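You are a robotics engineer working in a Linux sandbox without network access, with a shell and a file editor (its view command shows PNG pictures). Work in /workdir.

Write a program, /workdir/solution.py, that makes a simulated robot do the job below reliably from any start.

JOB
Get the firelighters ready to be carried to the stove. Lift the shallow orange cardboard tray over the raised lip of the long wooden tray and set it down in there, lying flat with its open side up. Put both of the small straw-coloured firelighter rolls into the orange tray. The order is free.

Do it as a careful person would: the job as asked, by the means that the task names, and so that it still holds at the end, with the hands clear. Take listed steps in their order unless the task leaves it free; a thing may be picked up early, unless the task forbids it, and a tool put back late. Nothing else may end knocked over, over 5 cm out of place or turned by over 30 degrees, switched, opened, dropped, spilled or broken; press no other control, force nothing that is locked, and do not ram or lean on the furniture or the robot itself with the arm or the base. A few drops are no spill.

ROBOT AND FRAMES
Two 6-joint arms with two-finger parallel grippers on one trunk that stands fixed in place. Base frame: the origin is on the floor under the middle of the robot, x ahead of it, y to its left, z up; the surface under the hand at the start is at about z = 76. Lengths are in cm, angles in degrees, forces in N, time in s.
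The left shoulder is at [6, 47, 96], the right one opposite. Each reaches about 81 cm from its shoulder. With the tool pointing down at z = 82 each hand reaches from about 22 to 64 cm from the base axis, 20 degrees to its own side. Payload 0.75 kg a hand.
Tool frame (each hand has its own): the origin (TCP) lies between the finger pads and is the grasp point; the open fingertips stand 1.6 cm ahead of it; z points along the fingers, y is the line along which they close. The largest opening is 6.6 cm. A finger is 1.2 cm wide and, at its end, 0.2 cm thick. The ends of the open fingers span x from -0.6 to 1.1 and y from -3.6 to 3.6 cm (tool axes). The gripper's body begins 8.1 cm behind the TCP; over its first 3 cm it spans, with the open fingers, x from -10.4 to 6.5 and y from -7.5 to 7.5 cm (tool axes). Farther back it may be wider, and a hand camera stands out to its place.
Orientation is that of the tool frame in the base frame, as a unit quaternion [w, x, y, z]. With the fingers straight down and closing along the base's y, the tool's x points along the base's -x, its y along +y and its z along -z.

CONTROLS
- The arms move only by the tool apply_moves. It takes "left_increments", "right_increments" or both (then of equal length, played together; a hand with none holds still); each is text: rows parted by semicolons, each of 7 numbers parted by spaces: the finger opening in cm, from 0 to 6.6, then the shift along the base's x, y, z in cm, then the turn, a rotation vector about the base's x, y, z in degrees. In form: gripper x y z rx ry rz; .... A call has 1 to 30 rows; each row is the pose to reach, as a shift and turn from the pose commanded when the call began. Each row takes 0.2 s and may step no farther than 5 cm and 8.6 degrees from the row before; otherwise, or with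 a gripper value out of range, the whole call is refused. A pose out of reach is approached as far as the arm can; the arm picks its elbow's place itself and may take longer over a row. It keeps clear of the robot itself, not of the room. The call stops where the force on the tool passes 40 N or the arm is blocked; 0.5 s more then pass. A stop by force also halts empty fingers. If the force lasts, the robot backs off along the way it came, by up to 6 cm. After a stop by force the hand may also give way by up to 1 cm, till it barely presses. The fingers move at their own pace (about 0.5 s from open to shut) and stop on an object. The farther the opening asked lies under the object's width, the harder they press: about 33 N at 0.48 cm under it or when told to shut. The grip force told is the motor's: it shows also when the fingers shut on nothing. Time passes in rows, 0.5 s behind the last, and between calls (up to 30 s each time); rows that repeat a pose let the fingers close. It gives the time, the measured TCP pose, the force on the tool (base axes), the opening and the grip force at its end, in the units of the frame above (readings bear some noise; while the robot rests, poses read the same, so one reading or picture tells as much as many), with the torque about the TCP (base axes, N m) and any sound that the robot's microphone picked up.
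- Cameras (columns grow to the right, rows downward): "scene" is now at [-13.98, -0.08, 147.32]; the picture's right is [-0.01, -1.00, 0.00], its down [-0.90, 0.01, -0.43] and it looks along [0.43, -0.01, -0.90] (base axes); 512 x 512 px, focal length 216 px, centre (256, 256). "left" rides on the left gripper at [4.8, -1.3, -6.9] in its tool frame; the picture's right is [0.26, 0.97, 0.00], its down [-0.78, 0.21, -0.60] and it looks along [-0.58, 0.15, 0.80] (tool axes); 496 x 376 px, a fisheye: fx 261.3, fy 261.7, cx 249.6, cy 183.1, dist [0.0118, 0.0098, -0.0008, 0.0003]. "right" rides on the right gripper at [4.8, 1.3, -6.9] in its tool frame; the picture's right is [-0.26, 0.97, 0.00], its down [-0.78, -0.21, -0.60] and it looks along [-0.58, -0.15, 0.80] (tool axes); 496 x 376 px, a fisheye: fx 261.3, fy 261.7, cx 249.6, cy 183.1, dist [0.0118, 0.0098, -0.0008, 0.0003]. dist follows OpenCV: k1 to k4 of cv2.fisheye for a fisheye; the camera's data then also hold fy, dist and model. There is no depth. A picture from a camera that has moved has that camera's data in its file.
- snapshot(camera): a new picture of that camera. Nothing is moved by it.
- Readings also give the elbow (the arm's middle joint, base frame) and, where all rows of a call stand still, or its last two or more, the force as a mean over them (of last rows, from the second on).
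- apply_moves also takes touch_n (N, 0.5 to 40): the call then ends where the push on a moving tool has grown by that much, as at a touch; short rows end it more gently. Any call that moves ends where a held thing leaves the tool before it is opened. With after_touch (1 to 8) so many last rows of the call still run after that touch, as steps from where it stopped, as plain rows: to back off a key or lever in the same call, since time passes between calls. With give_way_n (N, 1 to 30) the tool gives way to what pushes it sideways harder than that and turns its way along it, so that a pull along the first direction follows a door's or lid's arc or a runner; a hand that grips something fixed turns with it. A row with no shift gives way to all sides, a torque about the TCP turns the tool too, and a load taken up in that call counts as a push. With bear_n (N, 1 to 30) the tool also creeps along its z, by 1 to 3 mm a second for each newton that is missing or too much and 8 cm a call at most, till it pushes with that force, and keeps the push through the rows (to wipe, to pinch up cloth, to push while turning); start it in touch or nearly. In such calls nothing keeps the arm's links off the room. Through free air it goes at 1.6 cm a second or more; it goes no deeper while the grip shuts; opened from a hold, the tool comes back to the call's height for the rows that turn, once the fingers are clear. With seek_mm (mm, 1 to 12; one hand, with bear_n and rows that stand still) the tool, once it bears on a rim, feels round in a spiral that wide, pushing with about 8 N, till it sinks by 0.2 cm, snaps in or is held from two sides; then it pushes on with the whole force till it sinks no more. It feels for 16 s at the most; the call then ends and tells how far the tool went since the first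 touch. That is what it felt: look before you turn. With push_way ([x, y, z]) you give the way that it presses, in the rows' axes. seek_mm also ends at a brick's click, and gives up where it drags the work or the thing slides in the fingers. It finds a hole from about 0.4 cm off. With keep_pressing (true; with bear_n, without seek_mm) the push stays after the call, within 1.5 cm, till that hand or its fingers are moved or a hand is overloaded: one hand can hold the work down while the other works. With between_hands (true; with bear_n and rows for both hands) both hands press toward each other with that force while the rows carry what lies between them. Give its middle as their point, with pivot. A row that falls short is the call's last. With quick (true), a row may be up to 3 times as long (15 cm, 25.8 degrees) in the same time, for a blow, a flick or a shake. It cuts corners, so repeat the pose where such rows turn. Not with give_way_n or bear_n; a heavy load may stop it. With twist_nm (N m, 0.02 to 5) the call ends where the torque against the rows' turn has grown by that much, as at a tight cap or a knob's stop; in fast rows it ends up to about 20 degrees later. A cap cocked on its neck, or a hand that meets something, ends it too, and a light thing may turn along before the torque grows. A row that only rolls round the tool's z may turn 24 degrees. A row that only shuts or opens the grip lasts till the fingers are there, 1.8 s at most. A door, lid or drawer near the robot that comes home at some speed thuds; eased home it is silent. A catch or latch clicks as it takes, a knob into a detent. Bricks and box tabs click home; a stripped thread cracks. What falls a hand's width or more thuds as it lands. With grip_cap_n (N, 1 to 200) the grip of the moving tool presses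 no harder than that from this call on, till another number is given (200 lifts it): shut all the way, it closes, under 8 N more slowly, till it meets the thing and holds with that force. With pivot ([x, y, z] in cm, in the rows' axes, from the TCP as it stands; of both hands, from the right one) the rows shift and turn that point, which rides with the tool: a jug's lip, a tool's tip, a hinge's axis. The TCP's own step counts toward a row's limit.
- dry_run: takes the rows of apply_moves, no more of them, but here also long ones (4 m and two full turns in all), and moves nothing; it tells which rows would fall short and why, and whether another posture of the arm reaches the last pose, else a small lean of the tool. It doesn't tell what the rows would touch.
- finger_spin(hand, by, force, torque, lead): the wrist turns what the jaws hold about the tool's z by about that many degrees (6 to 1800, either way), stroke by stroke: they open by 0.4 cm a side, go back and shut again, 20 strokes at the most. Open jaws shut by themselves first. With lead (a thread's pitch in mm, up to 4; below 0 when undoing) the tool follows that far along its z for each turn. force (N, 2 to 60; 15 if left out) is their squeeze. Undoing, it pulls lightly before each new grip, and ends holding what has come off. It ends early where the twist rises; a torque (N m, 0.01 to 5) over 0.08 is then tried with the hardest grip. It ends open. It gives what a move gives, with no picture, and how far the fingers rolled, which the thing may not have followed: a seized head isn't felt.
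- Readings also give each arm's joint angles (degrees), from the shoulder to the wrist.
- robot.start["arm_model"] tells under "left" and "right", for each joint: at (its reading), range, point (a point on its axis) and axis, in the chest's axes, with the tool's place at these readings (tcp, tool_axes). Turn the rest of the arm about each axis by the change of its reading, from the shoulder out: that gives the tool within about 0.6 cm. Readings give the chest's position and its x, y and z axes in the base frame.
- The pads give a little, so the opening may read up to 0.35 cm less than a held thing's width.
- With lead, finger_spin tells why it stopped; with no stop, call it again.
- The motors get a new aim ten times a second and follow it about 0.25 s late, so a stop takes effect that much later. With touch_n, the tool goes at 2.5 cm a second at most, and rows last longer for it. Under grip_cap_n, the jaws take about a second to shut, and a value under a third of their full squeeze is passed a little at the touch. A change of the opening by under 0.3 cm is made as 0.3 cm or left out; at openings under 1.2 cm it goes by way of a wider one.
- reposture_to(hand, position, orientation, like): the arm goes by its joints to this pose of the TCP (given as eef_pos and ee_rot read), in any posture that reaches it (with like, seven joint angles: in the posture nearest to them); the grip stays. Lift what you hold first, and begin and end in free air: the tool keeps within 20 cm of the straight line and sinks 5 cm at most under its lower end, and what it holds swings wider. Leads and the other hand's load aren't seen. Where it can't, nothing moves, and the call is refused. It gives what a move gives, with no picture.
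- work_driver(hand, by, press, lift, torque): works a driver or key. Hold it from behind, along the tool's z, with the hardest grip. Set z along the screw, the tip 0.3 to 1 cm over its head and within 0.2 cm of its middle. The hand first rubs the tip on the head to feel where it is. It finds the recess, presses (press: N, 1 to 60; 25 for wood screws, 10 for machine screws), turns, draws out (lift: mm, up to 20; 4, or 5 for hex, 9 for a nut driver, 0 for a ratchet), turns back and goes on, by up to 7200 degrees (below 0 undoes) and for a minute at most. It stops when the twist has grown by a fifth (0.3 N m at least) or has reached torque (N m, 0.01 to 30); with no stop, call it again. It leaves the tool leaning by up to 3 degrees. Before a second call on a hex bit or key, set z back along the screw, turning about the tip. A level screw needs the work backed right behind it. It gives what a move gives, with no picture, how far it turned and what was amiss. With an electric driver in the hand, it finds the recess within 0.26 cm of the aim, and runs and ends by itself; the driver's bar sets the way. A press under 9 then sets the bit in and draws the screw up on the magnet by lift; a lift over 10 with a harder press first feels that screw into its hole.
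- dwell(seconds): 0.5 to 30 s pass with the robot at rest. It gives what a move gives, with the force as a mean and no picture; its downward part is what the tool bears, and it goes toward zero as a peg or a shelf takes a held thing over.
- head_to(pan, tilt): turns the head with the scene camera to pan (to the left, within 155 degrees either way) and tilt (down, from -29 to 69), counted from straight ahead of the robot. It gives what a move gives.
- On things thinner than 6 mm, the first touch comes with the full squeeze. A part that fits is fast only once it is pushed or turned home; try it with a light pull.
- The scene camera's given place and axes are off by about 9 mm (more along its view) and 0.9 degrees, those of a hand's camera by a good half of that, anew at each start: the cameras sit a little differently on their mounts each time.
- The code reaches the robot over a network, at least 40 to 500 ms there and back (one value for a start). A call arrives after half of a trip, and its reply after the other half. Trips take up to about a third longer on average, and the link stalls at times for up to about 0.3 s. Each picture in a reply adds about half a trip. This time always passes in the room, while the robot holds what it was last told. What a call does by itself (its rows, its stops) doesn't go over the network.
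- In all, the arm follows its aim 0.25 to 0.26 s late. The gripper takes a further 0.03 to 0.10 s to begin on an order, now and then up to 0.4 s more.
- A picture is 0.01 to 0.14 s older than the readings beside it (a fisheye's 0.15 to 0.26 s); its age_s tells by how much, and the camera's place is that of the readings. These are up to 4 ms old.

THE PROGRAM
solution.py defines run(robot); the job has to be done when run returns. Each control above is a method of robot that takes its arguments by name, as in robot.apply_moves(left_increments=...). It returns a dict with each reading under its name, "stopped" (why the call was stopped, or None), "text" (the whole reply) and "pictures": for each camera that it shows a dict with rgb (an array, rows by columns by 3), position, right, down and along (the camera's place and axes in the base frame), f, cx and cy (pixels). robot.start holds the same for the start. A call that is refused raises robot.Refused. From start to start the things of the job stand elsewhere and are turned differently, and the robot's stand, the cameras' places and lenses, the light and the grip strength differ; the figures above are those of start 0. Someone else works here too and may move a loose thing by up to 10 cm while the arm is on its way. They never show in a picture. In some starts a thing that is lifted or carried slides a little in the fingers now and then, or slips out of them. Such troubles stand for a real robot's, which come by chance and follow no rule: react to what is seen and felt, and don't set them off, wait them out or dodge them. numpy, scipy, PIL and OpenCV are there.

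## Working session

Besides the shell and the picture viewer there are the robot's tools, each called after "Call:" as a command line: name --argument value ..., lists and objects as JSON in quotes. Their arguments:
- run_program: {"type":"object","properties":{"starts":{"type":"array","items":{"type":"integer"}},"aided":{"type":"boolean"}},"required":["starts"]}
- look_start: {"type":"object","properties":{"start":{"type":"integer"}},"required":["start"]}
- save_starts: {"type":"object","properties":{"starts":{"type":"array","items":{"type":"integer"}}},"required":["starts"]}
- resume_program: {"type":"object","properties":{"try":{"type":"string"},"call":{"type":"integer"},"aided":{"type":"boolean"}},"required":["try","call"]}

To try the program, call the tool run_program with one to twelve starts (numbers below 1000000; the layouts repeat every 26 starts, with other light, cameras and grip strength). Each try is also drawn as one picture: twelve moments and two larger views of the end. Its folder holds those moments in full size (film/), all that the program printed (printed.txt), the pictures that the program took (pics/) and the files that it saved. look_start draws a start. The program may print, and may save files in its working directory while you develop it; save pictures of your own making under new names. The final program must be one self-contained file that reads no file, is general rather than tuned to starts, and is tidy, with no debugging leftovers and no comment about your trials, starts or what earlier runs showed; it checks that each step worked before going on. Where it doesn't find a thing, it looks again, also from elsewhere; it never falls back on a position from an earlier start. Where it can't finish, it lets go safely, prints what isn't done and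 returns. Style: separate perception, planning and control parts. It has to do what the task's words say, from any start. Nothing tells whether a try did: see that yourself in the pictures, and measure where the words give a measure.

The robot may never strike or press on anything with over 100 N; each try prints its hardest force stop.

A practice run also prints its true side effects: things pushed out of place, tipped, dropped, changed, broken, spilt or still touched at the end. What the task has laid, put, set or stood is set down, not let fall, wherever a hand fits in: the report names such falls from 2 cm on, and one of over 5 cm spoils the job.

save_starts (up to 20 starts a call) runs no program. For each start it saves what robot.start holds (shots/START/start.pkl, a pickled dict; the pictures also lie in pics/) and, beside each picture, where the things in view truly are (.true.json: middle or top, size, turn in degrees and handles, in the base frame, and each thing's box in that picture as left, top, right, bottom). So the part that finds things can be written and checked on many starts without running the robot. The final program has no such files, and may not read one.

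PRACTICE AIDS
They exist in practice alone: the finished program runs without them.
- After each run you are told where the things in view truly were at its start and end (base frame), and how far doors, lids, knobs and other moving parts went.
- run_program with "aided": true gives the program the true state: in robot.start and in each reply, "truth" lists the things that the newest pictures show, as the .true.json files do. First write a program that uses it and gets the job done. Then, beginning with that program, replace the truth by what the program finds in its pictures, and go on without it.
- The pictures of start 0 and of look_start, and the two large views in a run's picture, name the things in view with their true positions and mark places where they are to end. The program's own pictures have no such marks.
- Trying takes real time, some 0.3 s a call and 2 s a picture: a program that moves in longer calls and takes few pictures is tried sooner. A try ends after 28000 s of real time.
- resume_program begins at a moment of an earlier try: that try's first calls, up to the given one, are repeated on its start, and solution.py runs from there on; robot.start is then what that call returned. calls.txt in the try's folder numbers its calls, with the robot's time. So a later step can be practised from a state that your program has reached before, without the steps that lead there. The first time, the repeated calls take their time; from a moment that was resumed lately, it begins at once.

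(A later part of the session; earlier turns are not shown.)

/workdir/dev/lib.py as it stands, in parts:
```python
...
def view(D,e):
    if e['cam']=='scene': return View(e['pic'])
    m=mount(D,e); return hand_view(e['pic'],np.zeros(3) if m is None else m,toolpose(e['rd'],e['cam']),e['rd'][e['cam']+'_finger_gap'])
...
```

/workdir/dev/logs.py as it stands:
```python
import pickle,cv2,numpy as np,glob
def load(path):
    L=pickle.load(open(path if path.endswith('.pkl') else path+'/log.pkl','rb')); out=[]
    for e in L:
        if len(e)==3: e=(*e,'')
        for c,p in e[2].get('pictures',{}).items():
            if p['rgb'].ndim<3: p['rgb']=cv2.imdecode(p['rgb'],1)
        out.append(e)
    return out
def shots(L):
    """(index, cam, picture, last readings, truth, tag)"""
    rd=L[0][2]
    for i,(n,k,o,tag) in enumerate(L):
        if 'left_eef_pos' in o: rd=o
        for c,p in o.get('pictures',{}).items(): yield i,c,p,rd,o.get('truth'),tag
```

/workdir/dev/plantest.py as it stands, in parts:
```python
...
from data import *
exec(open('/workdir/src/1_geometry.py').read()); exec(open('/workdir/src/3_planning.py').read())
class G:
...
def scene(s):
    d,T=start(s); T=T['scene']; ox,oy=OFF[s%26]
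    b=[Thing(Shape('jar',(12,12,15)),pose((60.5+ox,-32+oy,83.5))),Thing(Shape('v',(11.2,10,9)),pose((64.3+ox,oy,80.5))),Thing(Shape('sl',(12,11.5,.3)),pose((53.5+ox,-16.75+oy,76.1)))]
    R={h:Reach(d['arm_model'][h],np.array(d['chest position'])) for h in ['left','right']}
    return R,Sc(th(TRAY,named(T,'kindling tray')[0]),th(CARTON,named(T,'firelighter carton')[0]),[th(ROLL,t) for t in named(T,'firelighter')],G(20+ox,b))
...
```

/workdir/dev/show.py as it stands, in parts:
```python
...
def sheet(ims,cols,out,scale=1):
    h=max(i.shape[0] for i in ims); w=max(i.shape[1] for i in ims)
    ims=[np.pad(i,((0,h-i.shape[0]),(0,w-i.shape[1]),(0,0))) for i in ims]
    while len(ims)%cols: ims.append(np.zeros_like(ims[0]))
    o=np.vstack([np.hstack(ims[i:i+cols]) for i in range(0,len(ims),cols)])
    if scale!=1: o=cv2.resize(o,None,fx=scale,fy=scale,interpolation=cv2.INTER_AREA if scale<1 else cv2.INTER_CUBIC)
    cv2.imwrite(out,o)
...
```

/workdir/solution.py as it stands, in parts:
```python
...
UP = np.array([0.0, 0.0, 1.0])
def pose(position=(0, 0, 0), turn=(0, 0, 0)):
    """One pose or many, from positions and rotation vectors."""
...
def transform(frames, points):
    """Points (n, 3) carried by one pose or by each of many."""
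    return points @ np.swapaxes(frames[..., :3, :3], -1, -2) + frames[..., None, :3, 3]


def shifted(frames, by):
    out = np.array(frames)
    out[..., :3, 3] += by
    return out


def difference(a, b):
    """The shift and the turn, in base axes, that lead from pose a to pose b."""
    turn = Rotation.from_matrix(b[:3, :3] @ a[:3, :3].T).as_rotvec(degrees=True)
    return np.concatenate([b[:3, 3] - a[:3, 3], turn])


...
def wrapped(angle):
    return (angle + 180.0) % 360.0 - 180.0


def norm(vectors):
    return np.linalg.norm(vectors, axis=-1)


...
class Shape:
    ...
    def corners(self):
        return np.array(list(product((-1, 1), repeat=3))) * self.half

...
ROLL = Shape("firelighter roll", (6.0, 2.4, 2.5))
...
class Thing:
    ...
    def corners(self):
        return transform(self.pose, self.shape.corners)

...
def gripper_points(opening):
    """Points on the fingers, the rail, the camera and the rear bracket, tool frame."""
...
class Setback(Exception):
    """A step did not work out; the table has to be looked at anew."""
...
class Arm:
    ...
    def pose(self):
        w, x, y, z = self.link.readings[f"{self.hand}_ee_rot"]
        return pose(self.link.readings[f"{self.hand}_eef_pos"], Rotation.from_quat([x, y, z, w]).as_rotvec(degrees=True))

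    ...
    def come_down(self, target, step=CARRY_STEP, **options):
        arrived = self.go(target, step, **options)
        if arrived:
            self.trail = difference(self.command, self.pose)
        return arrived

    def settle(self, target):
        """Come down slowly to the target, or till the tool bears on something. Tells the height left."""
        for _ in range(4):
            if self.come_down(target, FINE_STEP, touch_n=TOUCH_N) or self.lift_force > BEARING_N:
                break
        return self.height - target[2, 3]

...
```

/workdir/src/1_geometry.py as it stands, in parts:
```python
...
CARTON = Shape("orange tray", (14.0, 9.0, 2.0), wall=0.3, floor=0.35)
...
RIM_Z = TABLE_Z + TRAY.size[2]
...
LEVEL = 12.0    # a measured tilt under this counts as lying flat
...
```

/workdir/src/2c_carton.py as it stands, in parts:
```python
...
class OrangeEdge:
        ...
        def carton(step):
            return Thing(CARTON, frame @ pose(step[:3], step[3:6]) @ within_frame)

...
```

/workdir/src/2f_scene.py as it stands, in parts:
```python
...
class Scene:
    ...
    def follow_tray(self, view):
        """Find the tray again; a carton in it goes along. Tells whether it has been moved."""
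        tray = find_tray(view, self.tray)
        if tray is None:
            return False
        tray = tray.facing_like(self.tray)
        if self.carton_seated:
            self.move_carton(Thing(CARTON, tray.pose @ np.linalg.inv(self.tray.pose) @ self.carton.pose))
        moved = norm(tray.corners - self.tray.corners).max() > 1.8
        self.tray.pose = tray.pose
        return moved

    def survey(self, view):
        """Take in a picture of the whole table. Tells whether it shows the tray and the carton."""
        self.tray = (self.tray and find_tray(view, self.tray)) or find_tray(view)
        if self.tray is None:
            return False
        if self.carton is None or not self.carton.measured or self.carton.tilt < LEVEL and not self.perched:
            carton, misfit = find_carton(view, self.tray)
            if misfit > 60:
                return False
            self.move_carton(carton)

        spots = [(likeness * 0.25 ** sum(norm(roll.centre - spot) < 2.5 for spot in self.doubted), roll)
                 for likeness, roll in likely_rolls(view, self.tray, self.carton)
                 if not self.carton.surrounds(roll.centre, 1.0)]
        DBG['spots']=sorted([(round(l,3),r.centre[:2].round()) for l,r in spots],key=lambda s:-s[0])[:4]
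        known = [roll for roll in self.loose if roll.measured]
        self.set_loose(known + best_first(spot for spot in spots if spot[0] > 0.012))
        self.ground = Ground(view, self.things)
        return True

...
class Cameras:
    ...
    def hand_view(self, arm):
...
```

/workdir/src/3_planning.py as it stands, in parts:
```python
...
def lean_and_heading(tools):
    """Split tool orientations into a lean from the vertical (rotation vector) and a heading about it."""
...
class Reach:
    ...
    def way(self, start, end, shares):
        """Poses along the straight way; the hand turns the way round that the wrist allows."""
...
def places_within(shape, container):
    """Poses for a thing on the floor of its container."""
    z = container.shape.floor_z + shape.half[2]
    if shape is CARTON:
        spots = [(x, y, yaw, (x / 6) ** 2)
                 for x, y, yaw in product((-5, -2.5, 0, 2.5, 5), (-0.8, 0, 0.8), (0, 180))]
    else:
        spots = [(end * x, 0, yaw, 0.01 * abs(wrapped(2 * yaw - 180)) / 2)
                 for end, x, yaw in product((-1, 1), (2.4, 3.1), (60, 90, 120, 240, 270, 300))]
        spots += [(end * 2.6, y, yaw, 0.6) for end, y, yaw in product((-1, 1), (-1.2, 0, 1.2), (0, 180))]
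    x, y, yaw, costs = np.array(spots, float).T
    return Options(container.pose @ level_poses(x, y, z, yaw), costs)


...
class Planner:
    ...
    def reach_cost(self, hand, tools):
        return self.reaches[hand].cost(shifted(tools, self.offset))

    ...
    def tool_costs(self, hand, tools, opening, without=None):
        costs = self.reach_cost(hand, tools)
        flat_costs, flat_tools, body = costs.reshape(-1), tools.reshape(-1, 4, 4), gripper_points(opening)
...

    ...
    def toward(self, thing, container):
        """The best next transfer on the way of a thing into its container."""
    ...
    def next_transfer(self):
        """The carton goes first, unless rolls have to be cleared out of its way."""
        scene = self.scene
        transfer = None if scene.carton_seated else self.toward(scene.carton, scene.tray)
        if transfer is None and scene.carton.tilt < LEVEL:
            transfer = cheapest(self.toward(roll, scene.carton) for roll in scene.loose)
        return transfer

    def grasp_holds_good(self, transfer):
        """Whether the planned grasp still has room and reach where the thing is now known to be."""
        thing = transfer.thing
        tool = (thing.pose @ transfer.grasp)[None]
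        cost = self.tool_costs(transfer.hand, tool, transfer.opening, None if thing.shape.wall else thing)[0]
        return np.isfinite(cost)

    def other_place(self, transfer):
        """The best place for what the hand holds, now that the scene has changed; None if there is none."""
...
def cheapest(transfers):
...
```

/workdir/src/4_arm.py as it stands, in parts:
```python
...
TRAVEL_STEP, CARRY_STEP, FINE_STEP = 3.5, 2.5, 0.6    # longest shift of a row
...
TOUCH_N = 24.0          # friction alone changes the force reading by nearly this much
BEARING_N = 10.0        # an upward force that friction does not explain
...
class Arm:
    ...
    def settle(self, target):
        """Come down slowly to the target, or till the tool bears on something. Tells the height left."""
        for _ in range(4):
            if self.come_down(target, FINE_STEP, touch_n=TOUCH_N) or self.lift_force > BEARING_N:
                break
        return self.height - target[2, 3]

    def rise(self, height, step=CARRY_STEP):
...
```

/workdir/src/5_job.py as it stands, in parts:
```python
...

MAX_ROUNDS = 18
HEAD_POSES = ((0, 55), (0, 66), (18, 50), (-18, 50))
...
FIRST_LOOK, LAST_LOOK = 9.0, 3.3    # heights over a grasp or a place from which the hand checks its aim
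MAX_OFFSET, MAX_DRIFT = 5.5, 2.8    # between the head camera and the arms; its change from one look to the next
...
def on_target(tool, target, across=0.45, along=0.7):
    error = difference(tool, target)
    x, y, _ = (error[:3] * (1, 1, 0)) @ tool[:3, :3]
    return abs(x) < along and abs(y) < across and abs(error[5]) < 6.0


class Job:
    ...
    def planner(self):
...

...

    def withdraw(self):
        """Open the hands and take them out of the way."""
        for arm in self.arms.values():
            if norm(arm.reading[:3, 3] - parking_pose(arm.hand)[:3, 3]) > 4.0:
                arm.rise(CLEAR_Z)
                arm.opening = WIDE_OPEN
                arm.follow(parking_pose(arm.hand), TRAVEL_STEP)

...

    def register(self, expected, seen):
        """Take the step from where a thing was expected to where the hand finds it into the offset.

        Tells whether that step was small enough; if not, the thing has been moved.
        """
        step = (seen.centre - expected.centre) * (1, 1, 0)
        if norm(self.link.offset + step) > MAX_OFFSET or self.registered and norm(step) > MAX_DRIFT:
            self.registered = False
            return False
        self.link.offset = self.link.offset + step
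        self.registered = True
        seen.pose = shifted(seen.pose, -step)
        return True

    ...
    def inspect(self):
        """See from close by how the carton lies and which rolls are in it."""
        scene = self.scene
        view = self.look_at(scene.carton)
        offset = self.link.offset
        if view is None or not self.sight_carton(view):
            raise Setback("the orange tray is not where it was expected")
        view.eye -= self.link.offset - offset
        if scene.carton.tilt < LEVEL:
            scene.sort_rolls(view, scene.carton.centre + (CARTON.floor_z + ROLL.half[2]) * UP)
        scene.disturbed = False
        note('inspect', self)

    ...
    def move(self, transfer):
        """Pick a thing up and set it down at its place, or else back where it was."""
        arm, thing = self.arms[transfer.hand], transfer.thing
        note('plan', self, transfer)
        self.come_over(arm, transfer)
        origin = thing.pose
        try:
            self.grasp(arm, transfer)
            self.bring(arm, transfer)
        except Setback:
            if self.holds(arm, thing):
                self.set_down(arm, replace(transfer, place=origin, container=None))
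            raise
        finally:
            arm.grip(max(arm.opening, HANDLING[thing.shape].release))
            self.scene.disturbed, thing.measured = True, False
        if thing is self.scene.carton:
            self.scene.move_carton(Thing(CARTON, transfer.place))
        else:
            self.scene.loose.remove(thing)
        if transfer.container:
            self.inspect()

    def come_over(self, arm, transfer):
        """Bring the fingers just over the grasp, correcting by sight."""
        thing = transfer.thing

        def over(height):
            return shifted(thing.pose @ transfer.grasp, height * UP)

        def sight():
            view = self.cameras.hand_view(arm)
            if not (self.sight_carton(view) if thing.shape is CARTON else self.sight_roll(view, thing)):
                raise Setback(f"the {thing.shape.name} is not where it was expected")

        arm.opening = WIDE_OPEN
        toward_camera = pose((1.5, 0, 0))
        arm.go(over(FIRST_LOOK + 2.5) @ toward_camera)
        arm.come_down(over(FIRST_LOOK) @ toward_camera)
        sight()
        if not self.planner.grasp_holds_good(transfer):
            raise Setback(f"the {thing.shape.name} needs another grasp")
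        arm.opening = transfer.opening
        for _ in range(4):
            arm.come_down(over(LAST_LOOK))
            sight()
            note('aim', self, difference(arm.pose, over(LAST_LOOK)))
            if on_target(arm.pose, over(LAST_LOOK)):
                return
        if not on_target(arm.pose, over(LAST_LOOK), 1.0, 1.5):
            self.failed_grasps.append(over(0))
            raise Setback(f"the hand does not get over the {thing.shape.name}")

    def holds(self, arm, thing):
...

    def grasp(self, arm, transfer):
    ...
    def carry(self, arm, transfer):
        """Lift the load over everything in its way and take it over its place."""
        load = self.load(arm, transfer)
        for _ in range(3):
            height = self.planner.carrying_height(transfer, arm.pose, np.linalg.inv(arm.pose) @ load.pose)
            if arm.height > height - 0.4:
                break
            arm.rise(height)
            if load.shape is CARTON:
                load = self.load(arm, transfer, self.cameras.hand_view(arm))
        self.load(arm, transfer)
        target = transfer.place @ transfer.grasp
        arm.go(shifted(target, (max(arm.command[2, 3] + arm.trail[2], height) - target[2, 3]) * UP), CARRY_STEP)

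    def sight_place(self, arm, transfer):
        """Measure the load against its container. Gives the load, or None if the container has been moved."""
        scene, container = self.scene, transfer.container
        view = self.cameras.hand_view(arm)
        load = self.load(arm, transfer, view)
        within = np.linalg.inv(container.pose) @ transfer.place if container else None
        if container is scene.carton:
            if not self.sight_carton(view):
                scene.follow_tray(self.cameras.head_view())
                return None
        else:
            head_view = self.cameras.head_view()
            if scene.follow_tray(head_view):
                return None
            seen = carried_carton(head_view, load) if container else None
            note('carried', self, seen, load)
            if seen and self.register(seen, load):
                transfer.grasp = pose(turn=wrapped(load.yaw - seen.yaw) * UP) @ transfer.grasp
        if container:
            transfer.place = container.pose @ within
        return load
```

```bash
cd /workdir && cat > dev/sub.py <<'E'
def sub(p,*pairs):
    p='/workdir/src/'+p; s=open(p).read()
    for a,b in pairs:
        assert s.count(a)==1,(p,a,s.count(a))
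        s=s.replace(a,b)
    open(p,'w').write(s)
E
PYTHONPATH=dev python - <<'E'
from sub import sub
sub('5_job.py',
('MAX_ROUNDS = 18','MAX_ROUNDS = 22'),
('''    def withdraw(self):
        """Open the hands and take them out of the way."""
        for arm in self.arms.values():
            if norm(''','''    def withdraw(self, but=None):
        """Open the hands and take them out of the way."""
        for arm in self.arms.values():
            if arm is not but and norm('''),
('abs(error[5]) < 6.0','abs(error[5]) < 5.0'),
('''        if not self.planner.grasp_holds_good(transfer):
''','''        if not self.planner.grasp_holds_good(transfer):
            self.failed_grasps.append(over(0))
'''),
('''                self.set_down(arm, replace(transfer, place=origin, container=None))
''','''                transfer.place = origin
                self.carry(arm, transfer)
                self.lower(arm, transfer)
'''),
('''            if seen and self.register(seen, load):
                transfer.grasp = pose(turn=wrapped(load.yaw - seen.yaw) * UP) @ transfer.grasp
        if container:
            transfer.place = container.pose @ within
        return load
''','''            if seen and self.register(seen, load, drift=np.inf):
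                transfer.grasp = pose(turn=wrapped(load.yaw - seen.yaw) * UP) @ transfer.grasp
        if container:
            transfer.place = container.pose @ within
        return load

    def line_up(self, arm, transfer):
        """Bring the load just over its place, correcting by sight. Tells whether that place is still there."""
        for look in range(5):
            load = self.sight_place(arm, transfer)
            if load is None:
                return False
            target = transfer.place @ transfer.grasp
            note('over', self, difference(arm.pose, target))
            if look and on_target(arm.pose, target, 0.55, 0.55) or look == 4:
                return on_target(arm.pose, target, 1.2, 1.2)
            height = target[2, 3] + LAST_LOOK
            if transfer.container is self.scene.tray:
                height = arm.height + RIM_Z + 1.0 - load.corners[:, 2].min()
            arm.come_down(shifted(target, (height - target[2, 3]) * UP))

    def lower(self, arm, transfer):
        """Lower the load onto its place. Tells how much higher than that it has come to rest."""
        short = arm.settle(shifted(transfer.place @ transfer.grasp, -0.2 * UP))
        note('lowered', self, short)
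        return short

    def bring(self, arm, transfer):
        """Carry the load to its place till it rests there; the fingers stay shut."""
        for attempt in range(5):
            self.carry(arm, transfer)
            if not self.line_up(arm, transfer):
                transfer.place = self.planner.other_place(transfer)
                if transfer.place is None:
                    break
            elif self.lower(arm, transfer) < 1.0 + 0.4 * attempt:
                if transfer.thing.shape is ROLL or not self.holds(arm, transfer.thing):
                    return
                if self.load(arm, transfer, self.cameras.hand_view(arm)).tilt < 1.5 * LEVEL:
                    return
        raise Setback(f"the {transfer.thing.shape.name} does not come to rest at its place")


def run(robot):
    job = Job(robot)
    undone = job.run()
    try:
        job.withdraw()
    except Setback as setback:
        undone.append(f"the hands are not clear: {setback}")
    print("Not done: " + "; ".join(undone) if undone else "Done: the orange tray lies in the wooden tray with both rolls in it.")
'''),
('''    def register(self, expected, seen):''','''    def register(self, expected, seen, drift=MAX_DRIFT):'''),
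('self.registered and norm(step) > MAX_DRIFT','self.registered and norm(step) > drift'),
('view.eye -= self.link.offset - offset','view.eye = view.eye + offset - self.link.offset'))
sub('2f_scene.py',('''        if self.carton_seated:
            self.move_carton''','''        if self.carton_seated and not self.carton.measured:
            self.move_carton'''),('spot[0] > 0.012','spot[0] > 0.02'))
sub('3_planning.py',('''        tool = (thing.pose @ transfer.grasp)[None]
        cost = self.tool_costs(transfer.hand, tool, transfer.opening, None if thing.shape.wall else thing)[0]
        return np.isfinite(cost)
''','''        tool = thing.pose @ transfer.grasp
        clearance = self.clearance(transform(tool, gripper_points(transfer.opening)), None if thing.shape.wall else thing)
        return clearance > 0.05 and np.isfinite(self.reach_cost(transfer.hand, shifted(tool, -3.0 * UP)))
'''),
('''            transfer = cheapest(self.toward(roll, scene.carton) for roll in scene.loose)
''','''            transfer = cheapest(self.toward(roll, scene.carton) for roll in scene.loose)
'''))
E
cat > dev/logtail.py <<'E'


DBG = {}
_P = []
def note(kind, job, *a):
    import copy
    r = lambda v: np.round(np.asarray(v, float), 1).tolist()
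    th = lambda t: None if t is None else (r(t.centre), round(t.yaw), round(t.tilt))
    s = job.scene; d = {'offset': r(job.link.offset[:2])}
    if kind in ('survey', 'inspect'):
        d.update(tray=th(s.tray), carton=th(s.carton), packed=[th(x) for x in s.packed], loose=[th(x) for x in s.loose])
        if kind == 'survey': d.update(tsc=[float(x[0]) for x in DBG.get('tray', [])[:2]], cc=[float(x[0]) for x in DBG.get('carton', [])[:2]], spots=[(float(l), r(p)) for l, p in DBG.get('spots', [])])
        else: d.update(f=[(r(p), np.round(f, 2).tolist()) for p, f in DBG.pop('f', []) if f[0] > .1])
    elif kind == 'carton': d.update(seen=th(a[0]), was=th(s.carton), fit=r(DBG.pop('sight', [])))
    elif kind == 'roll': d.update(seen=th(a[0]), was=th(a[1]), f=[(r(p), np.round(f, 2).tolist()) for p, f in DBG.pop('f', []) if f[0] > .1])
    elif kind == 'plan':
        t = a[0]; tool = t.thing.pose @ t.grasp
        d.update(hand=t.hand, thing=t.thing.shape.name, at=th(t.thing), to=th(Thing(t.thing.shape, t.place)), into=t.container and t.container.shape.name, cost=round(float(t.cost), 1), opening=float(t.opening), lean=round(float(norm(lean_and_heading(tool)[0]))))
    elif kind == 'load': d.update(load=th(a[0]), grasp=r(a[1].grasp[:3, 3]), fit=r(DBG.pop('held', [])), rise=round(float(DBG.pop('rise', 0)), 2))
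    elif kind == 'carried': d.update(seen=th(a[0]), load=th(a[1]), fit=r(DBG.pop('carried', [])))
    else: d.update(v=r(a[0]))
    _P[0].notes.append((len(_P[0].log) - 1, kind, d))
class _Proxy:
    def __init__(s, robot):
        s._r = robot; s.start = robot.start; s.Refused = robot.Refused; s.log = [('start', {}, s._pack(robot.start), '')]; s.notes = []
    def _pack(s, o):
        o = dict(o); o['pictures'] = {c: dict(p, rgb=cv2.imencode('.png', p['rgb'])[1]) for c, p in o.get('pictures', {}).items()}; return o
    def __getattr__(s, name):
        def f(**k):
            import sys
            o = getattr(s._r, name)(**k)
            fr = sys._getframe(); names = []
            while fr: names.append(fr.f_code.co_name); fr = fr.f_back
            tag = '/'.join([n for n in names[::-1] if n not in ('f', 'call', '<module>', 'run', '_run', 'follow', 'go', '_run_code', '_run_module_as_main', 'picture')][-5:])
            s.log.append((name, k, s._pack(o), tag))
            return o
        return f
_run = run
def run(robot):
    import pickle
    p = _Proxy(robot); _P[:] = [p]
    try: _run(p)
    finally: pickle.dump(p.log, open('log.pkl', 'wb')); pickle.dump(p.notes, open('notes.pkl', 'wb'))
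E
cat > dev/build.py <<'E'
import sys,glob,re
s=''.join(open(f).read() for f in sorted(glob.glob('/workdir/src/[1-5]*.py')))
if sys.argv[1:]==['final']: s=''.join(l for l in s.splitlines(True) if not re.match(r"\s*(note\(|DBG)",l))
else: s+=open('/workdir/dev/logtail.py').read()
compile(s,'solution.py','exec'); open('/workdir/solution.py','w').write(s); print(len(s.splitlines()),'lines')
E
cat > dev/notes.py <<'E'
import sys,pickle,glob
r=glob.glob(f'/workdir/runs/*{sys.argv[1]}')[-1]; a,b=(int(x) for x in (sys.argv[2:4] or (0,9999))); kinds=sys.argv[4:]
for i,k,d in pickle.load(open(r+'/notes.pkl','rb')):
    if a<=i<=b and (not kinds or k in kinds): print(i,k,' '.join(f'{n}={v}' for n,v in d.items() if v not in([],0)).replace(', ',',').replace('.0,',',').replace('.0]',']'))
E
python dev/build.py && python -m pyflakes solution.py 2>/dev/null | head; python -c "import solution"
```

```text
1687 lines
```

Call:
run_program --starts '[3]' --aided true

```text
start 3: the program ran to its end; ended at 234 s after 134 calls; force stops 0; side effects: none; picture: runs/007_start3/film.png
truly, at the start (base frame, cm): firelighter carton middle [43.0, -15.0, 77.0], turned -180.0 degrees; kindling tray middle [44.1, 7.2, 78.5], turned -100.0 degrees; firelighter middle [30.0, -8.3, 77.3], turned 113.0 degrees; firelighter middle [23.8, 11.2, 77.3], turned 157.0 degrees; photo slide middle [50.0, -23.5, 76.1], turned -90.0 degrees; battery tester middle [54.0, 30.0, 77.3], turned -90.0 degrees; rechargeable battery middle [61.0, 22.0, 76.7], turned 180.0 degrees; photo slide middle [50.0, -30.0, 76.1], turned -89.0 degrees; slide viewer switch middle [66.9, -7.5, 84.9], turned to -0.0 degrees (shut 0.0, open 24.0); photo slide middle [57.0, -23.5, 76.1], turned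 -92.0 degrees; rechargeable battery middle [65.0, 22.0, 76.7], turned 180.0 degrees; slide viewer middle [64.3, -10.0, 80.2], turned 90.0 degrees; photo slide middle [57.0, -30.0, 76.1], turned -87.0 degrees; money jar lid middle [59.9, -42.0, 89.8], turned to -0.0 degrees (shut 0.0, open 110.0); money jar zero button middle [63.0, -42.0, 90.9], slid to -0.0 (shut 0.0, open 0.2)
truly, at the end (base frame, cm): firelighter carton middle [44.1, 4.5, 77.8], turned 81.0 degrees; kindling tray middle [44.1, 7.2, 78.5], turned -100.0 degrees; firelighter middle [44.2, 1.8, 78.5], turned 171.0 degrees; firelighter middle [44.1, 6.6, 78.5], turned -9.0 degrees; lantern crank middle [33.0, 66.0, 79.4], turned to 0.0 degrees (shut 0.0, open 360.0); photo slide middle [50.0, -30.0, 76.1], turned -89.0 degrees; money jar lid middle [59.9, -42.0, 89.8], turned to -0.0 degrees (shut 0.0, open 110.0); coin middle [49.0, -51.0, 76.1], turned -30.0 degrees; battery tester button middle [52.0, 28.0, 78.4], slid to -0.0 (shut 0.0, open 0.2); photo slide middle [50.0, -23.5, 76.1], turned -90.0 degrees; nutcracker lever middle [55.0, 61.3, 92.8], turned to -0.0 degrees (shut 0.0, open 61.0); wind-up lantern middle [33.0, 73.0, 86.9], turned -90.0 degrees; money jar zero button middle [63.0, -42.0, 90.9], slid to -0.0 (shut 0.0, open 0.2); coin middle [49.5, -54.6, 76.1], turned -30.0 degrees; battery tester middle [54.0, 30.0, 77.3], turned -90.0 degrees; coin middle [53.0, -51.0, 76.1], turned -30.0 degrees
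truly, parts that move: slide viewer switch turns from 0 (shut) to 24 (open) degrees: -0 at the start, -0 to -0 on the way, -0 at the end; money jar lid turns from 0 (shut) to 110 (open) degrees: -0 at the start, -0 to -0 on the way, -0 at the end; money jar zero button slides from 0 (shut) to 2 (open) mm: -0 at the start, -0 to -0 on the way, -0 at the end; lantern crank turns from 0 (shut) to 360 (open) degrees: 0 at the start, 0 to 0 on the way, 0 at the end; nutcracker lever turns from 0 (shut) to 61 (open) degrees: -0 at the start, -0 to -0 on the way, -0 at the end; lantern switch turns from 0 (shut) to 24 (open) degrees: -0 at the start, -0 to -0 on the way, -0 at the end; battery tester button slides from 0 (shut) to 2 (open) mm: -0 at the start, -0 to -0 on the way, -0 at the end
Looking again: the firelighter roll does not come to rest at its place
Looking again: the fingers did not get the firelighter roll
Done: the orange tray lies in the wooden tray with both rolls in it.
```

```bash
cd /workdir && python dev/notes.py 007_start3 | cut -c1-230
```

```text
4 survey offset=[0,0] tray=([44.1,6.2,78.5],80,0) carton=([42.9,-15.3,77],-180,0) loose=[([24.8,10.4,77.2],150,0),([30.4,-9.2,77.2],120,0)] tsc=[0.91,0.83] cc=[5.8,43.3] spots=[(0.09,[25,10]),(0.09,[30,-9]),(0.066,[64,21]),(0.039,
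4 plan offset=[0,0] hand=right thing=orange tray at=([42.9,-15.3,77],-180,0) to=([43.6,3.8,77.8],80,0) into=wooden tray cost=0.9 opening=3.8 lean=7
7 carton offset=[0,0] seen=([43.3,-16.1,76.3],-177,2) was=([42.9,-15.3,77],-180,0) fit=[1.7,1,2]
9 carton offset=[0.5,-0.8] seen=([42.7,-14.6,76.2],-177,3) was=([42.9,-15.3,77],-177,0) fit=[1.7,1,3]
9 aim offset=[0.3,-0] v=[-0.1,0.9,0.1,-0,-0.3,0.9]
11 carton offset=[0.3,-0] seen=([42.8,-15.4,76.3],-177,2) was=([42.9,-15.3,77],-177,0) fit=[1.3,1,2]
11 aim offset=[0.2,-0.1] v=[0.2,0.1,0.3,0.1,-0.3,-0.9]
12 settled offset=[0.2,-0.1] v=0.3
15 load offset=[0.2,-0.1] load=([42.6,-15.2,84],-177,9) grasp=[-6.9,1.1,1.8] fit=[0.6,1,9]
17 load offset=[0.2,-0.1] load=([42.5,-15.3,85],-177,8) grasp=[-7,1,1.8] fit=[0.5,1,8]
19 load offset=[0.2,-0.1] load=([43.4,3.7,86.8],80,7) grasp=[-7,0.9,2] fit=[0.6,1,7]
20 carried offset=[0.2,-0.1] seen=([43.8,2.6,86.7],76,10) load=([43.4,3.7,86.8],80,7) fit=[4.8,1,134]
20 over offset=[-0.2,1] v=[0.3,1,-9,-0,-0,4.2]
22 load offset=[-0.2,1] load=([43.6,3.6,83.8],84,6) grasp=[-7.1,0.9,1.8] fit=[0.9,1,6]
23 carried offset=[-0.2,1] seen=([42.9,3.6,83.9],81,7) load=([43.6,3.6,83.8],84,6) fit=[22.8,0.6,131]
23 over offset=[0.6,1] v=[0.6,0.2,-6,-0,-0,-0.8]
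24 lowered offset=[0.6,1] v=0.3
25 load offset=[0.6,1] load=([43.4,4.1,78],84,0) grasp=[-7.1,1,1.7] fit=[0.5,1,0]
30 carton offset=[0.6,1] seen=([43,2.5,78.1],-96,4) was=([43.6,3.8,77.8],-100,0) fit=[1.4,1,4]
30 inspect offset=[0,-0.3] tray=([44,6.2,78.5],80,0) carton=([43.6,3.8,77.8],-96,0) loose=[([24.8,10.4,77.2],150,0),([30.4,-9.2,77.2],120,0)]
32 survey offset=[0,-0.3] tray=([44,6.2,78.5],80,0) carton=([44.4,3.9,77.8],-99,0) loose=[([30.4,-9.2,77.2],105,0),([24.8,10.4,77.2],150,0)] tsc=[0.81,0.18] cc=[0.6,50.9] spots=[(0.09,[25,10]),(0.09,[30,-9]),(0.069,[64,20]),(0.038
32 plan offset=[0,-0.3] hand=left thing=firelighter roll at=([24.8,10.4,77.2],150,0) to=([44.7,6.2,78.4],-9,0) into=orange tray cost=1.4 opening=5.6 lean=7
35 roll offset=[0,-0.3] seen=([23,10.4,77.2],159,0) was=([24.8,10.4,77.2],150,0) f=[([23,10.4],[1,0.13,6.86,1.98,0.32,0.17,0.18])]
37 roll offset=[-1.8,-0.2] seen=([25.3,10.9,77.2],159,0) was=([24.8,10.4,77.2],159,0) f=[([25.3,10.9],[1,0.12,6.82,1.94,0.35,0.14,0.15])]
37 aim offset=[-1.3,0.3] v=[0.6,0.6,0.1,0.1,0.2,0.2]
39 roll offset=[-1.3,0.3] seen=([25,10.4,77.2],159,0) was=([24.8,10.4,77.2],159,0) f=[([25,10.4],[1,0.11,7.06,1.99,0.35,0.16,0.13])]
39 aim offset=[-1.1,0.2] v=[0.4,-0.1,0.5,-0.3,-0.2,0.1]
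40 settled offset=[-1.1,0.2] v=0.5
47 load offset=[-1.1,0.2] load=([37.4,7.9,109.8],62,7) grasp=[-1,-0,1.2] rise=0.29
47 carton offset=[-1.1,0.2] seen=([43.9,2.3,78],-98,1) was=([44.4,3.9,77.8],-99,0) fit=[4.9,1,1,1.9,1,1]
47 over offset=[-1.5,-1.3] v=[6.2,-2.3,-31.5,4.1,-6.5,-70.9]
49 load offset=[-1.5,-1.3] load=([43.8,6.6,81.5],0,2) grasp=[-1,-0,1.2] rise=0.29
49 carton offset=[-1.5,-1.3] seen=([45.1,5.3,77.7],-96,1) was=([44.4,3.9,77.8],-98,0) fit=[0.4,1,1]
49 over offset=[-0.8,0.1] v=[1.6,1.3,-3.1,-1.7,-1.4,-5.1]
51 load offset=[-0.8,0.1] load=([44.3,6.7,79.7],-6,2) grasp=[-1,-0,1.2] rise=0.29
51 carton offset=[-0.8,0.1] seen=([44.5,4,78.1],-95,1) was=([44.4,3.9,77.8],-96,0) fit=[0.3,1,1]
51 over offset=[-0.6,0.3] v=[0.4,-0.2,-1.3,-1.4,-1.4,0.7]
52 lowered offset=[-0.6,0.3] v=0.9
56 carton offset=[-0.6,0.3] seen=([44.2,3.2,78.2],-96,3) was=([44.4,3.9,77.8],-95,0) fit=[1.1,1,3]
56 inspect offset=[-0.8,-0.4] tray=([44,6.2,78.5],80,0) carton=([44.4,3.9,77.8],-96,0) packed=[([44,6,78.4],172,0)] loose=[([30.4,-9.2,77.2],105,0)] f=[([44,6],[1,0.26,6.9,2.21,0.2,0.29,0.18])]
59 survey offset=[-0.8,-0.4] tray=([44,6.2,78.5],80,0) carton=([44.4,3.7,77.8],-99,0) packed=[([44.1,5.9,78.4],170,0)] loose=[([30.4,-9.2,77.2],105,0)] tsc=[0.81,0.58] cc=[1.8,49] spots=[(0.09,[30,-9]),(0.07,[64,20]),(0.039,[57,33
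59 plan offset=[-0.8,-0.4] hand=right thing=firelighter roll at=([30.4,-9.2,77.2],105,0) to=([43.9,0.7,78.4],-9,0) into=orange tray cost=4.6 opening=5.6 lean=21
62 roll offset=[-0.8,-0.4] seen=([30.8,-8.3,77.2],113,0) was=([30.4,-9.2,77.2],105,0) f=[([30.8,-8.3],[1,0.14,6.43,1.97,0.36,0.17,0.15])]
64 roll offset=[-0.4,0.5] seen=([29.9,-9,77.2],112,0) was=([30.4,-9.2,77.2],113,0) f=[([29.9,-9],[1,0.12,6.51,2.02,0.38,0.19,0.15])]
64 aim offset=[-0.9,0.7] v=[-0.2,0.1,0.2,-0.1,-0.3,-1.7]
65 settled offset=[-0.9,0.7] v=0.2
72 load offset=[-0.9,0.7] load=([39.7,-3.6,105.1],-73,25) grasp=[-1.8,-0,0.8] rise=0.02
72 carton offset=[-0.9,0.7] seen=None was=([44.4,3.7,77.8],-99,0) fit=[43.9,0.5,0,40.9,0.5,0]
75 load offset=[-0.9,0.7] load=([39.8,-3.7,105],-70,24) grasp=[-1.8,-0,0.8] rise=0.02
75 carton offset=[-0.9,0.7] seen=None was=([44.4,3.7,77.8],-99,0) fit=[42.5,0.5,0,39.5,0.5,0]
78 load offset=[-0.9,0.7] load=([40.2,-3.3,103.2],-68,22) grasp=[-1.8,-0,0.8] rise=0.03
78 carton offset=[-0.9,0.7] seen=([46.8,2.1,78],-101,1) was=([44.4,3.7,77.8],-99,0) fit=[14.4,0.8,1,11.4,0.8,1]
84 lowered offset=[-0.9,0.7] v=0.2
88 survey offset=[-0.9,0.7] tray=([44,6.2,78.5],80,0) carton=([44.5,3.7,77.8],-99,0) packed=[([44.2,5.8,78.4],169,0)] loose=[([30,-8.8,77.2],105,0)] tsc=[0.81,0.18] cc=[1.8,52.6] spots=[(0.09,[30,-9]),(0.067,[64,20]),(0.038,[57,33
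90 carton offset=[-0.9,0.7] seen=([44.7,2.6,78.1],-96,5) was=([44.5,3.7,77.8],-99,0) fit=[1.6,1,5]
90 inspect offset=[-0.7,-0.4] tray=([44,6.2,78.5],80,0) carton=([44.5,3.7,77.8],-96,0) packed=[([44.7,5.7,78.4],172,0)] loose=[([30,-8.8,77.2],105,0)] f=[([44.7,5.7],[1,0.26,6.82,2.16,0.23,0.33,0.17])]
92 survey offset=[-0.7,-0.4] tray=([44,6.2,78.5],80,0) carton=([44.4,3.7,77.8],-99,0) packed=[([44.8,5.8,78.4],169,0)] loose=[([30,-8.8,77.2],105,0)] tsc=[0.8,0.18] cc=[1.8,49.6] spots=[(0.09,[30,-9]),(0.067,[64,20]),(0.039,[57,33
92 plan offset=[-0.7,-0.4] hand=right thing=firelighter roll at=([30,-8.8,77.2],105,0) to=([44.1,1.4,78.4],171,0) into=orange tray cost=4.6 opening=4.2 lean=11
95 roll offset=[-0.7,-0.4] seen=([31.3,-7.6,77.2],108,0) was=([30,-8.8,77.2],105,0) f=[([31.3,-7.6],[1,0.16,6.42,2.16,0.38,0.16,0.16])]
97 roll offset=[0.6,0.8] seen=([29.8,-8.5,77.2],113,0) was=([30,-8.8,77.2],108,0) f=[([29.8,-8.5],[0.99,0.11,7.05,2.54,0.35,0.15,0.12])]
97 aim offset=[0.4,1] v=[-0.2,0.6,0.5,0.9,-0.2,5]
99 roll offset=[0.4,1] seen=([30.1,-8.9,77.2],113,0) was=([30,-8.8,77.2],113,0) f=[([30.1,-8.9],[1,0.13,7.06,2.53,0.36,0.37,0.13])]
99 aim offset=[0.5,0.9] v=[-0,-0.2,0.5,0.4,0.1,0.5]
100 settled offset=[0.5,0.9] v=0.9
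104 survey offset=[0.5,0.9] tray=([44,6.2,78.5],80,0) carton=([44.4,3.7,77.8],-99,0) packed=[([44.7,5.8,78.4],169,0)] loose=[([30,-8.8,77.2],90,0)] tsc=[0.81,0.18] cc=[1.8,48.8] spots=[(0.09,[30,-9]),(0.063,[64,21]),(0.041,[58,33]
106 carton offset=[0.5,0.9] seen=([43.8,2.7,78.3],-96,5) was=([44.4,3.7,77.8],-99,0) fit=[1.8,1,5]
106 inspect offset=[-0.1,-0.2] tray=([44,6.2,78.5],80,0) carton=([44.4,3.7,77.8],-96,0) packed=[([44.8,5.7,78.4],171,0)] loose=[([30,-8.8,77.2],90,0)] f=[([44.8,5.7],[1,0.26,7.05,2.21,0.21,0.34,0.15])]
108 survey offset=[-0.1,-0.2] tray=([44,6.2,78.5],80,0) carton=([44.4,3.7,77.8],-99,0) packed=[([44.9,5.6,78.4],168,0)] loose=[([30,-8.8,77.2],105,0)] tsc=[0.81,0.15] cc=[2.3,46.3] spots=[(0.09,[30,-9]),(0.073,[64,20]),(0.039,[57,
108 plan offset=[-0.1,-0.2] hand=right thing=firelighter roll at=([30,-8.8,77.2],105,0) to=([44,1.4,78.4],171,0) into=orange tray cost=5.2 opening=4.2 lean=11
111 roll offset=[-0.1,-0.2] seen=([31,-8.3,77.2],107,0) was=([30,-8.8,77.2],105,0) f=[([31,-8.3],[1,0.14,7.18,2.14,0.36,0.17,0.15])]
113 roll offset=[0.8,0.3] seen=([29.4,-8.8,77.2],107,0) was=([30,-8.8,77.2],107,0) f=[([29.4,-8.8],[1,0.09,7.44,2.16,0.36,0.18,0.13])]
113 aim offset=[0.2,0.3] v=[-0.5,0,0.1,-0.3,0.3,0.6]
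114 settled offset=[0.2,0.3]
120 load offset=[0.2,0.3] load=([40.3,-0.1,101.1],160,1) grasp=[-0.2,0.3,1] rise=0.23
120 carton offset=[0.2,0.3] seen=([44.8,2.5,77.3],-100,3) was=([44.4,3.7,77.8],-99,0) fit=[5,0.9,3,2,0.9,3]
120 over offset=[0.6,-0.9] v=[4.1,0.3,-22.7,0.1,-0.8,10.6]
122 load offset=[0.6,-0.9] load=([44.4,1.8,81.2],175,1) grasp=[-0.2,0.3,1] rise=0.22
122 carton offset=[0.6,-0.9] seen=([43.6,5.4,77.2],-97,3) was=([44.4,3.7,77.8],-100,0) fit=[1.2,1,3]
122 over offset=[-0.2,0.8] v=[-1.1,1.3,-2.8,-0.5,-0,-2]
124 load offset=[-0.2,0.8] load=([44.2,1.1,81.3],173,0) grasp=[-0.3,0.3,1] rise=0.22
124 carton offset=[-0.2,0.8] seen=([44.3,3.7,77.3],-97,3) was=([44.4,3.7,77.8],-97,0) fit=[0.8,1,3]
124 over offset=[-0.2,0.7] v=[-0.2,0.2,-2.9,0.2,-0.1,-0.5]
125 lowered offset=[-0.2,0.7] v=0.5
130 carton offset=[-0.2,0.7] seen=([44.6,3.6,77.6],-97,2) was=([44.4,3.7,77.8],-97,0) fit=[0.9,1,2]
130 inspect offset=[0,0.6] tray=([44,6.2,78.5],80,0) carton=([44.4,3.7,77.8],-97,0) packed=[([44.3,5.6,78.4],175,0),([45,1,78.4],170,0)] f=[([45,1],[1,0.23,7.42,2.25,0.37,0.37,0.15]),([44.3,5.6],[1,0.27,7.07,2.22,0.37,0.35,0.15])]
134 survey offset=[0,0.6] tray=([44,6.1,78.5],80,0) carton=([44.3,3.7,77.8],-99,0) packed=[([44.3,5.6,78.4],172,0),([44.8,1,78.4],168,0)] tsc=[0.83,0.6] cc=[1.8,11.9] spots=[(0.068,[64,20]),(0.04,[57,33]),(0.014,[38,4]),(0.013,[37
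```

View /workdir/runs/007_start3/film.png

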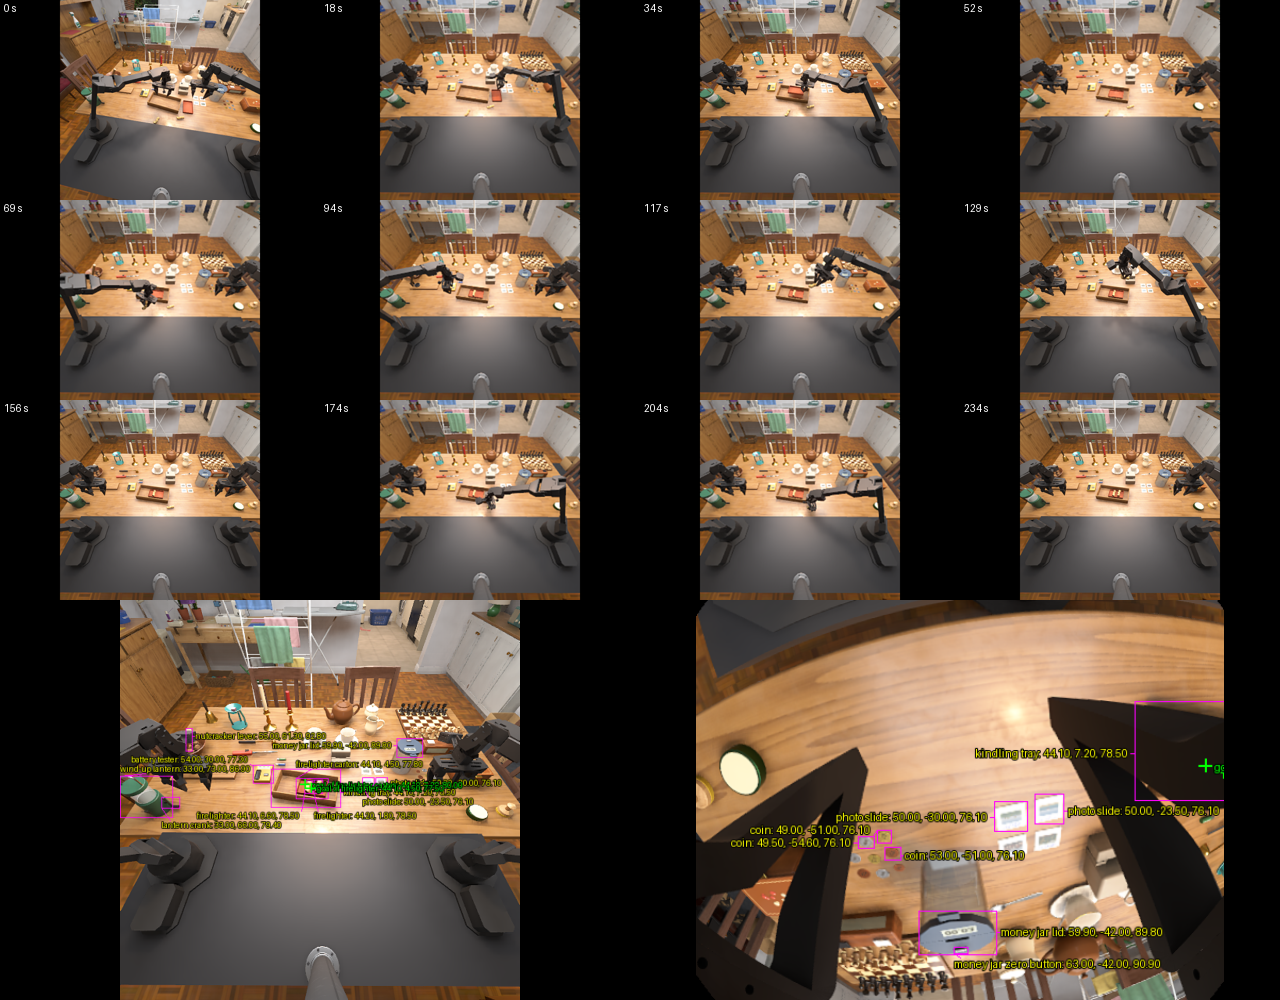

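```bash
cd /workdir && cat dev/trace.py | head -20; python dev/trace.py runs/007_start3 96 102 | cut -c1-250; python dev/trace.py runs/007_start3 48 53 | cut -c1-250; python - <<'E'
import sys; sys.path.insert(0,'dev')
from logs import *; from show import *
L=load('runs/007_start3'); sheet([lab(p['rgb'],i) for i,c,p,rd,T,tag in shots(L) if i in(64,97,99,113)],4,'v/a.png',.75)
E
```

```text
import sys; sys.path.insert(0,'/workdir/dev')
from logs import *
L=load(sys.argv[1]); a,b=int(sys.argv[2]),int(sys.argv[3])
np.set_printoptions(precision=2,suppress=True,linewidth=200)
for i in range(a,min(b+1,len(L))):
    n,k,o,tag=L[i]
    if n=='apply_moves':
        h='left' if 'left_increments' in k else 'right'; rows=k[h+'_increments'].split(';')
        print(i,tag[-28:],h[0],len(rows),'['+' '.join('%.1f'%float(x) for x in rows[-1].split())+']',{a:b for a,b in k.items() if 'incr' not in a} or '', 't%.1f'%o['time_s'],np.array(o[h+'_eef_pos']),'F',np.array(o[h+'_contact_force']),'gap',o[h+'_finger_gap'],o[h+'_grip_force'],(o['stopped'] or '')[:60])
    elif n=='snapshot': print(i,'snap',k['camera'],[(t['name'][-6:],t['centre'],t['yaw'],t['tilt']) for t in o.get('truth') or [] if t['name'] in('firelighter carton','kindling tray','firelighter')] if len(sys.argv)>4 else '')
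    else: print(i,n,tag[-28:])
96 move/come_over/come_down r 5 [4.2 0.9 2.7 -5.5 -0.2 -2.7 2.5]  t173.6 [29.86 -7.16 81.21] F [ -6.  -14.6   3.3] gap 4.51 0.0 
97 snap right 
98 move/come_over/come_down r 4 [4.2 -0.2 0.6 0.5 0.7 -0.3 5.0]  t175.4 [29.73 -6.43 81.19] F [ 0.5 -1.2 -0.5] gap 4.21 0.1 
99 snap right 
100 move/grasp/settle/come_down r 7 [4.2 -0.0 -0.2 -2.8 0.4 0.1 0.5] {'touch_n': 24.0} t177.9 [29.68 -6.25 79.23] F [0.8 4.7 5.5] gap 4.21 0.0 
101 move/grip r 1 [4.2 0.0 0.0 0.0 0.0 0.0 0.0]  t178.8 [29.67 -6.28 79.2 ] F [0.6 2.5 4.7] gap 4.21 0.0 
102 withdraw/rise r 7 [4.2 0.0 0.0 12.5 0.0 0.0 0.0]  t180.8 [29.49 -6.77 89.46] F [-1.3 -0.6 -8.2] gap 4.21 0.0 
48 move/bring/line_up/come_down l 14 [0.0 6.2 -3.0 -28.8 3.5 -4.2 -63.2]  t81.4 [41.2   5.19 82.74] F [ 2.5 -4.4  5.8] gap 2.32 8.6 
49 snap left 
50 move/bring/line_up/come_down l 4 [0.0 1.6 1.3 0.2 -1.8 -1.3 -5.1]  t83.2 [42.52  6.87 80.92] F [ 13.6 -16.9  -2.7] gap 2.32 7.9 
51 snap left 
52 bring/lower/settle/come_down l 5 [0.0 0.4 -0.2 -1.5 -1.7 -1.2 0.7] {'touch_n': 24.0} t85.2 [43.    6.51 80.25] F [ 10.  -13.2   1.6] gap 2.32 8.0 
53 move/grip l 1 [3.6 0.0 0.0 0.0 0.0 0.0 0.0]  t86.2 [42.97  6.63 80.04] F [  9.2 -13.   -0.2] gap 3.63 0.1 
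```

View /workdir/v/a.png

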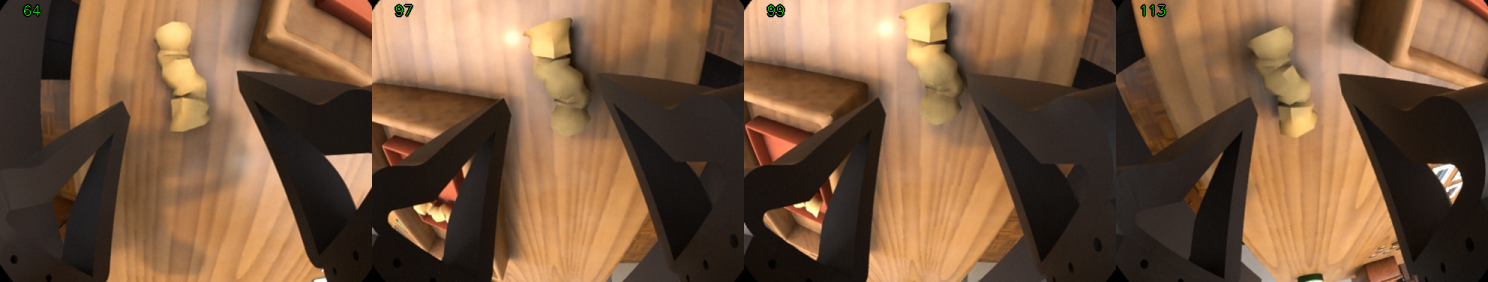

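```bash
cd /workdir && PYTHONPATH=dev python - <<'E'
from sub import sub
sub('4_arm.py',('''        for _ in range(4):
            if self.come_down(target, FINE_STEP, touch_n=TOUCH_N) or self.lift_force > BEARING_N:
                break
''','''        for _ in range(4):
            self.come_down(target, FINE_STEP, touch_n=TOUCH_N)
            if self.height < target[2, 3] + 0.35 or self.lift_force > BEARING_N:
                break
'''))
sub('5_job.py',('''            if load.shape is CARTON:
                load = self.load(arm, transfer, self.cameras.hand_view(arm))
        self.load(arm, transfer)
''','''            load = self.load(arm, transfer, self.cameras.hand_view(arm) if load.shape is CARTON else None)
'''))
sub('3_planning.py',('''        spots = [(end * x, 0, yaw, 0.01 * abs(wrapped(2 * yaw - 180)) / 2)
                 for end, x, yaw in product((-1, 1), (2.4, 3.1), (60, 90, 120, 240, 270, 300))]
''','''        spots = [(end * x, 0, yaw, 0.005 * abs(wrapped(2 * yaw - 180)) + 2.0 * max(2.9 - x, 0))
                 for end, x, yaw in product((-1, 1), (2.2, 2.9, 3.4), (60, 90, 120, 240, 270, 300))]
'''))
E
python dev/build.py
```

```text
1686 lines
```

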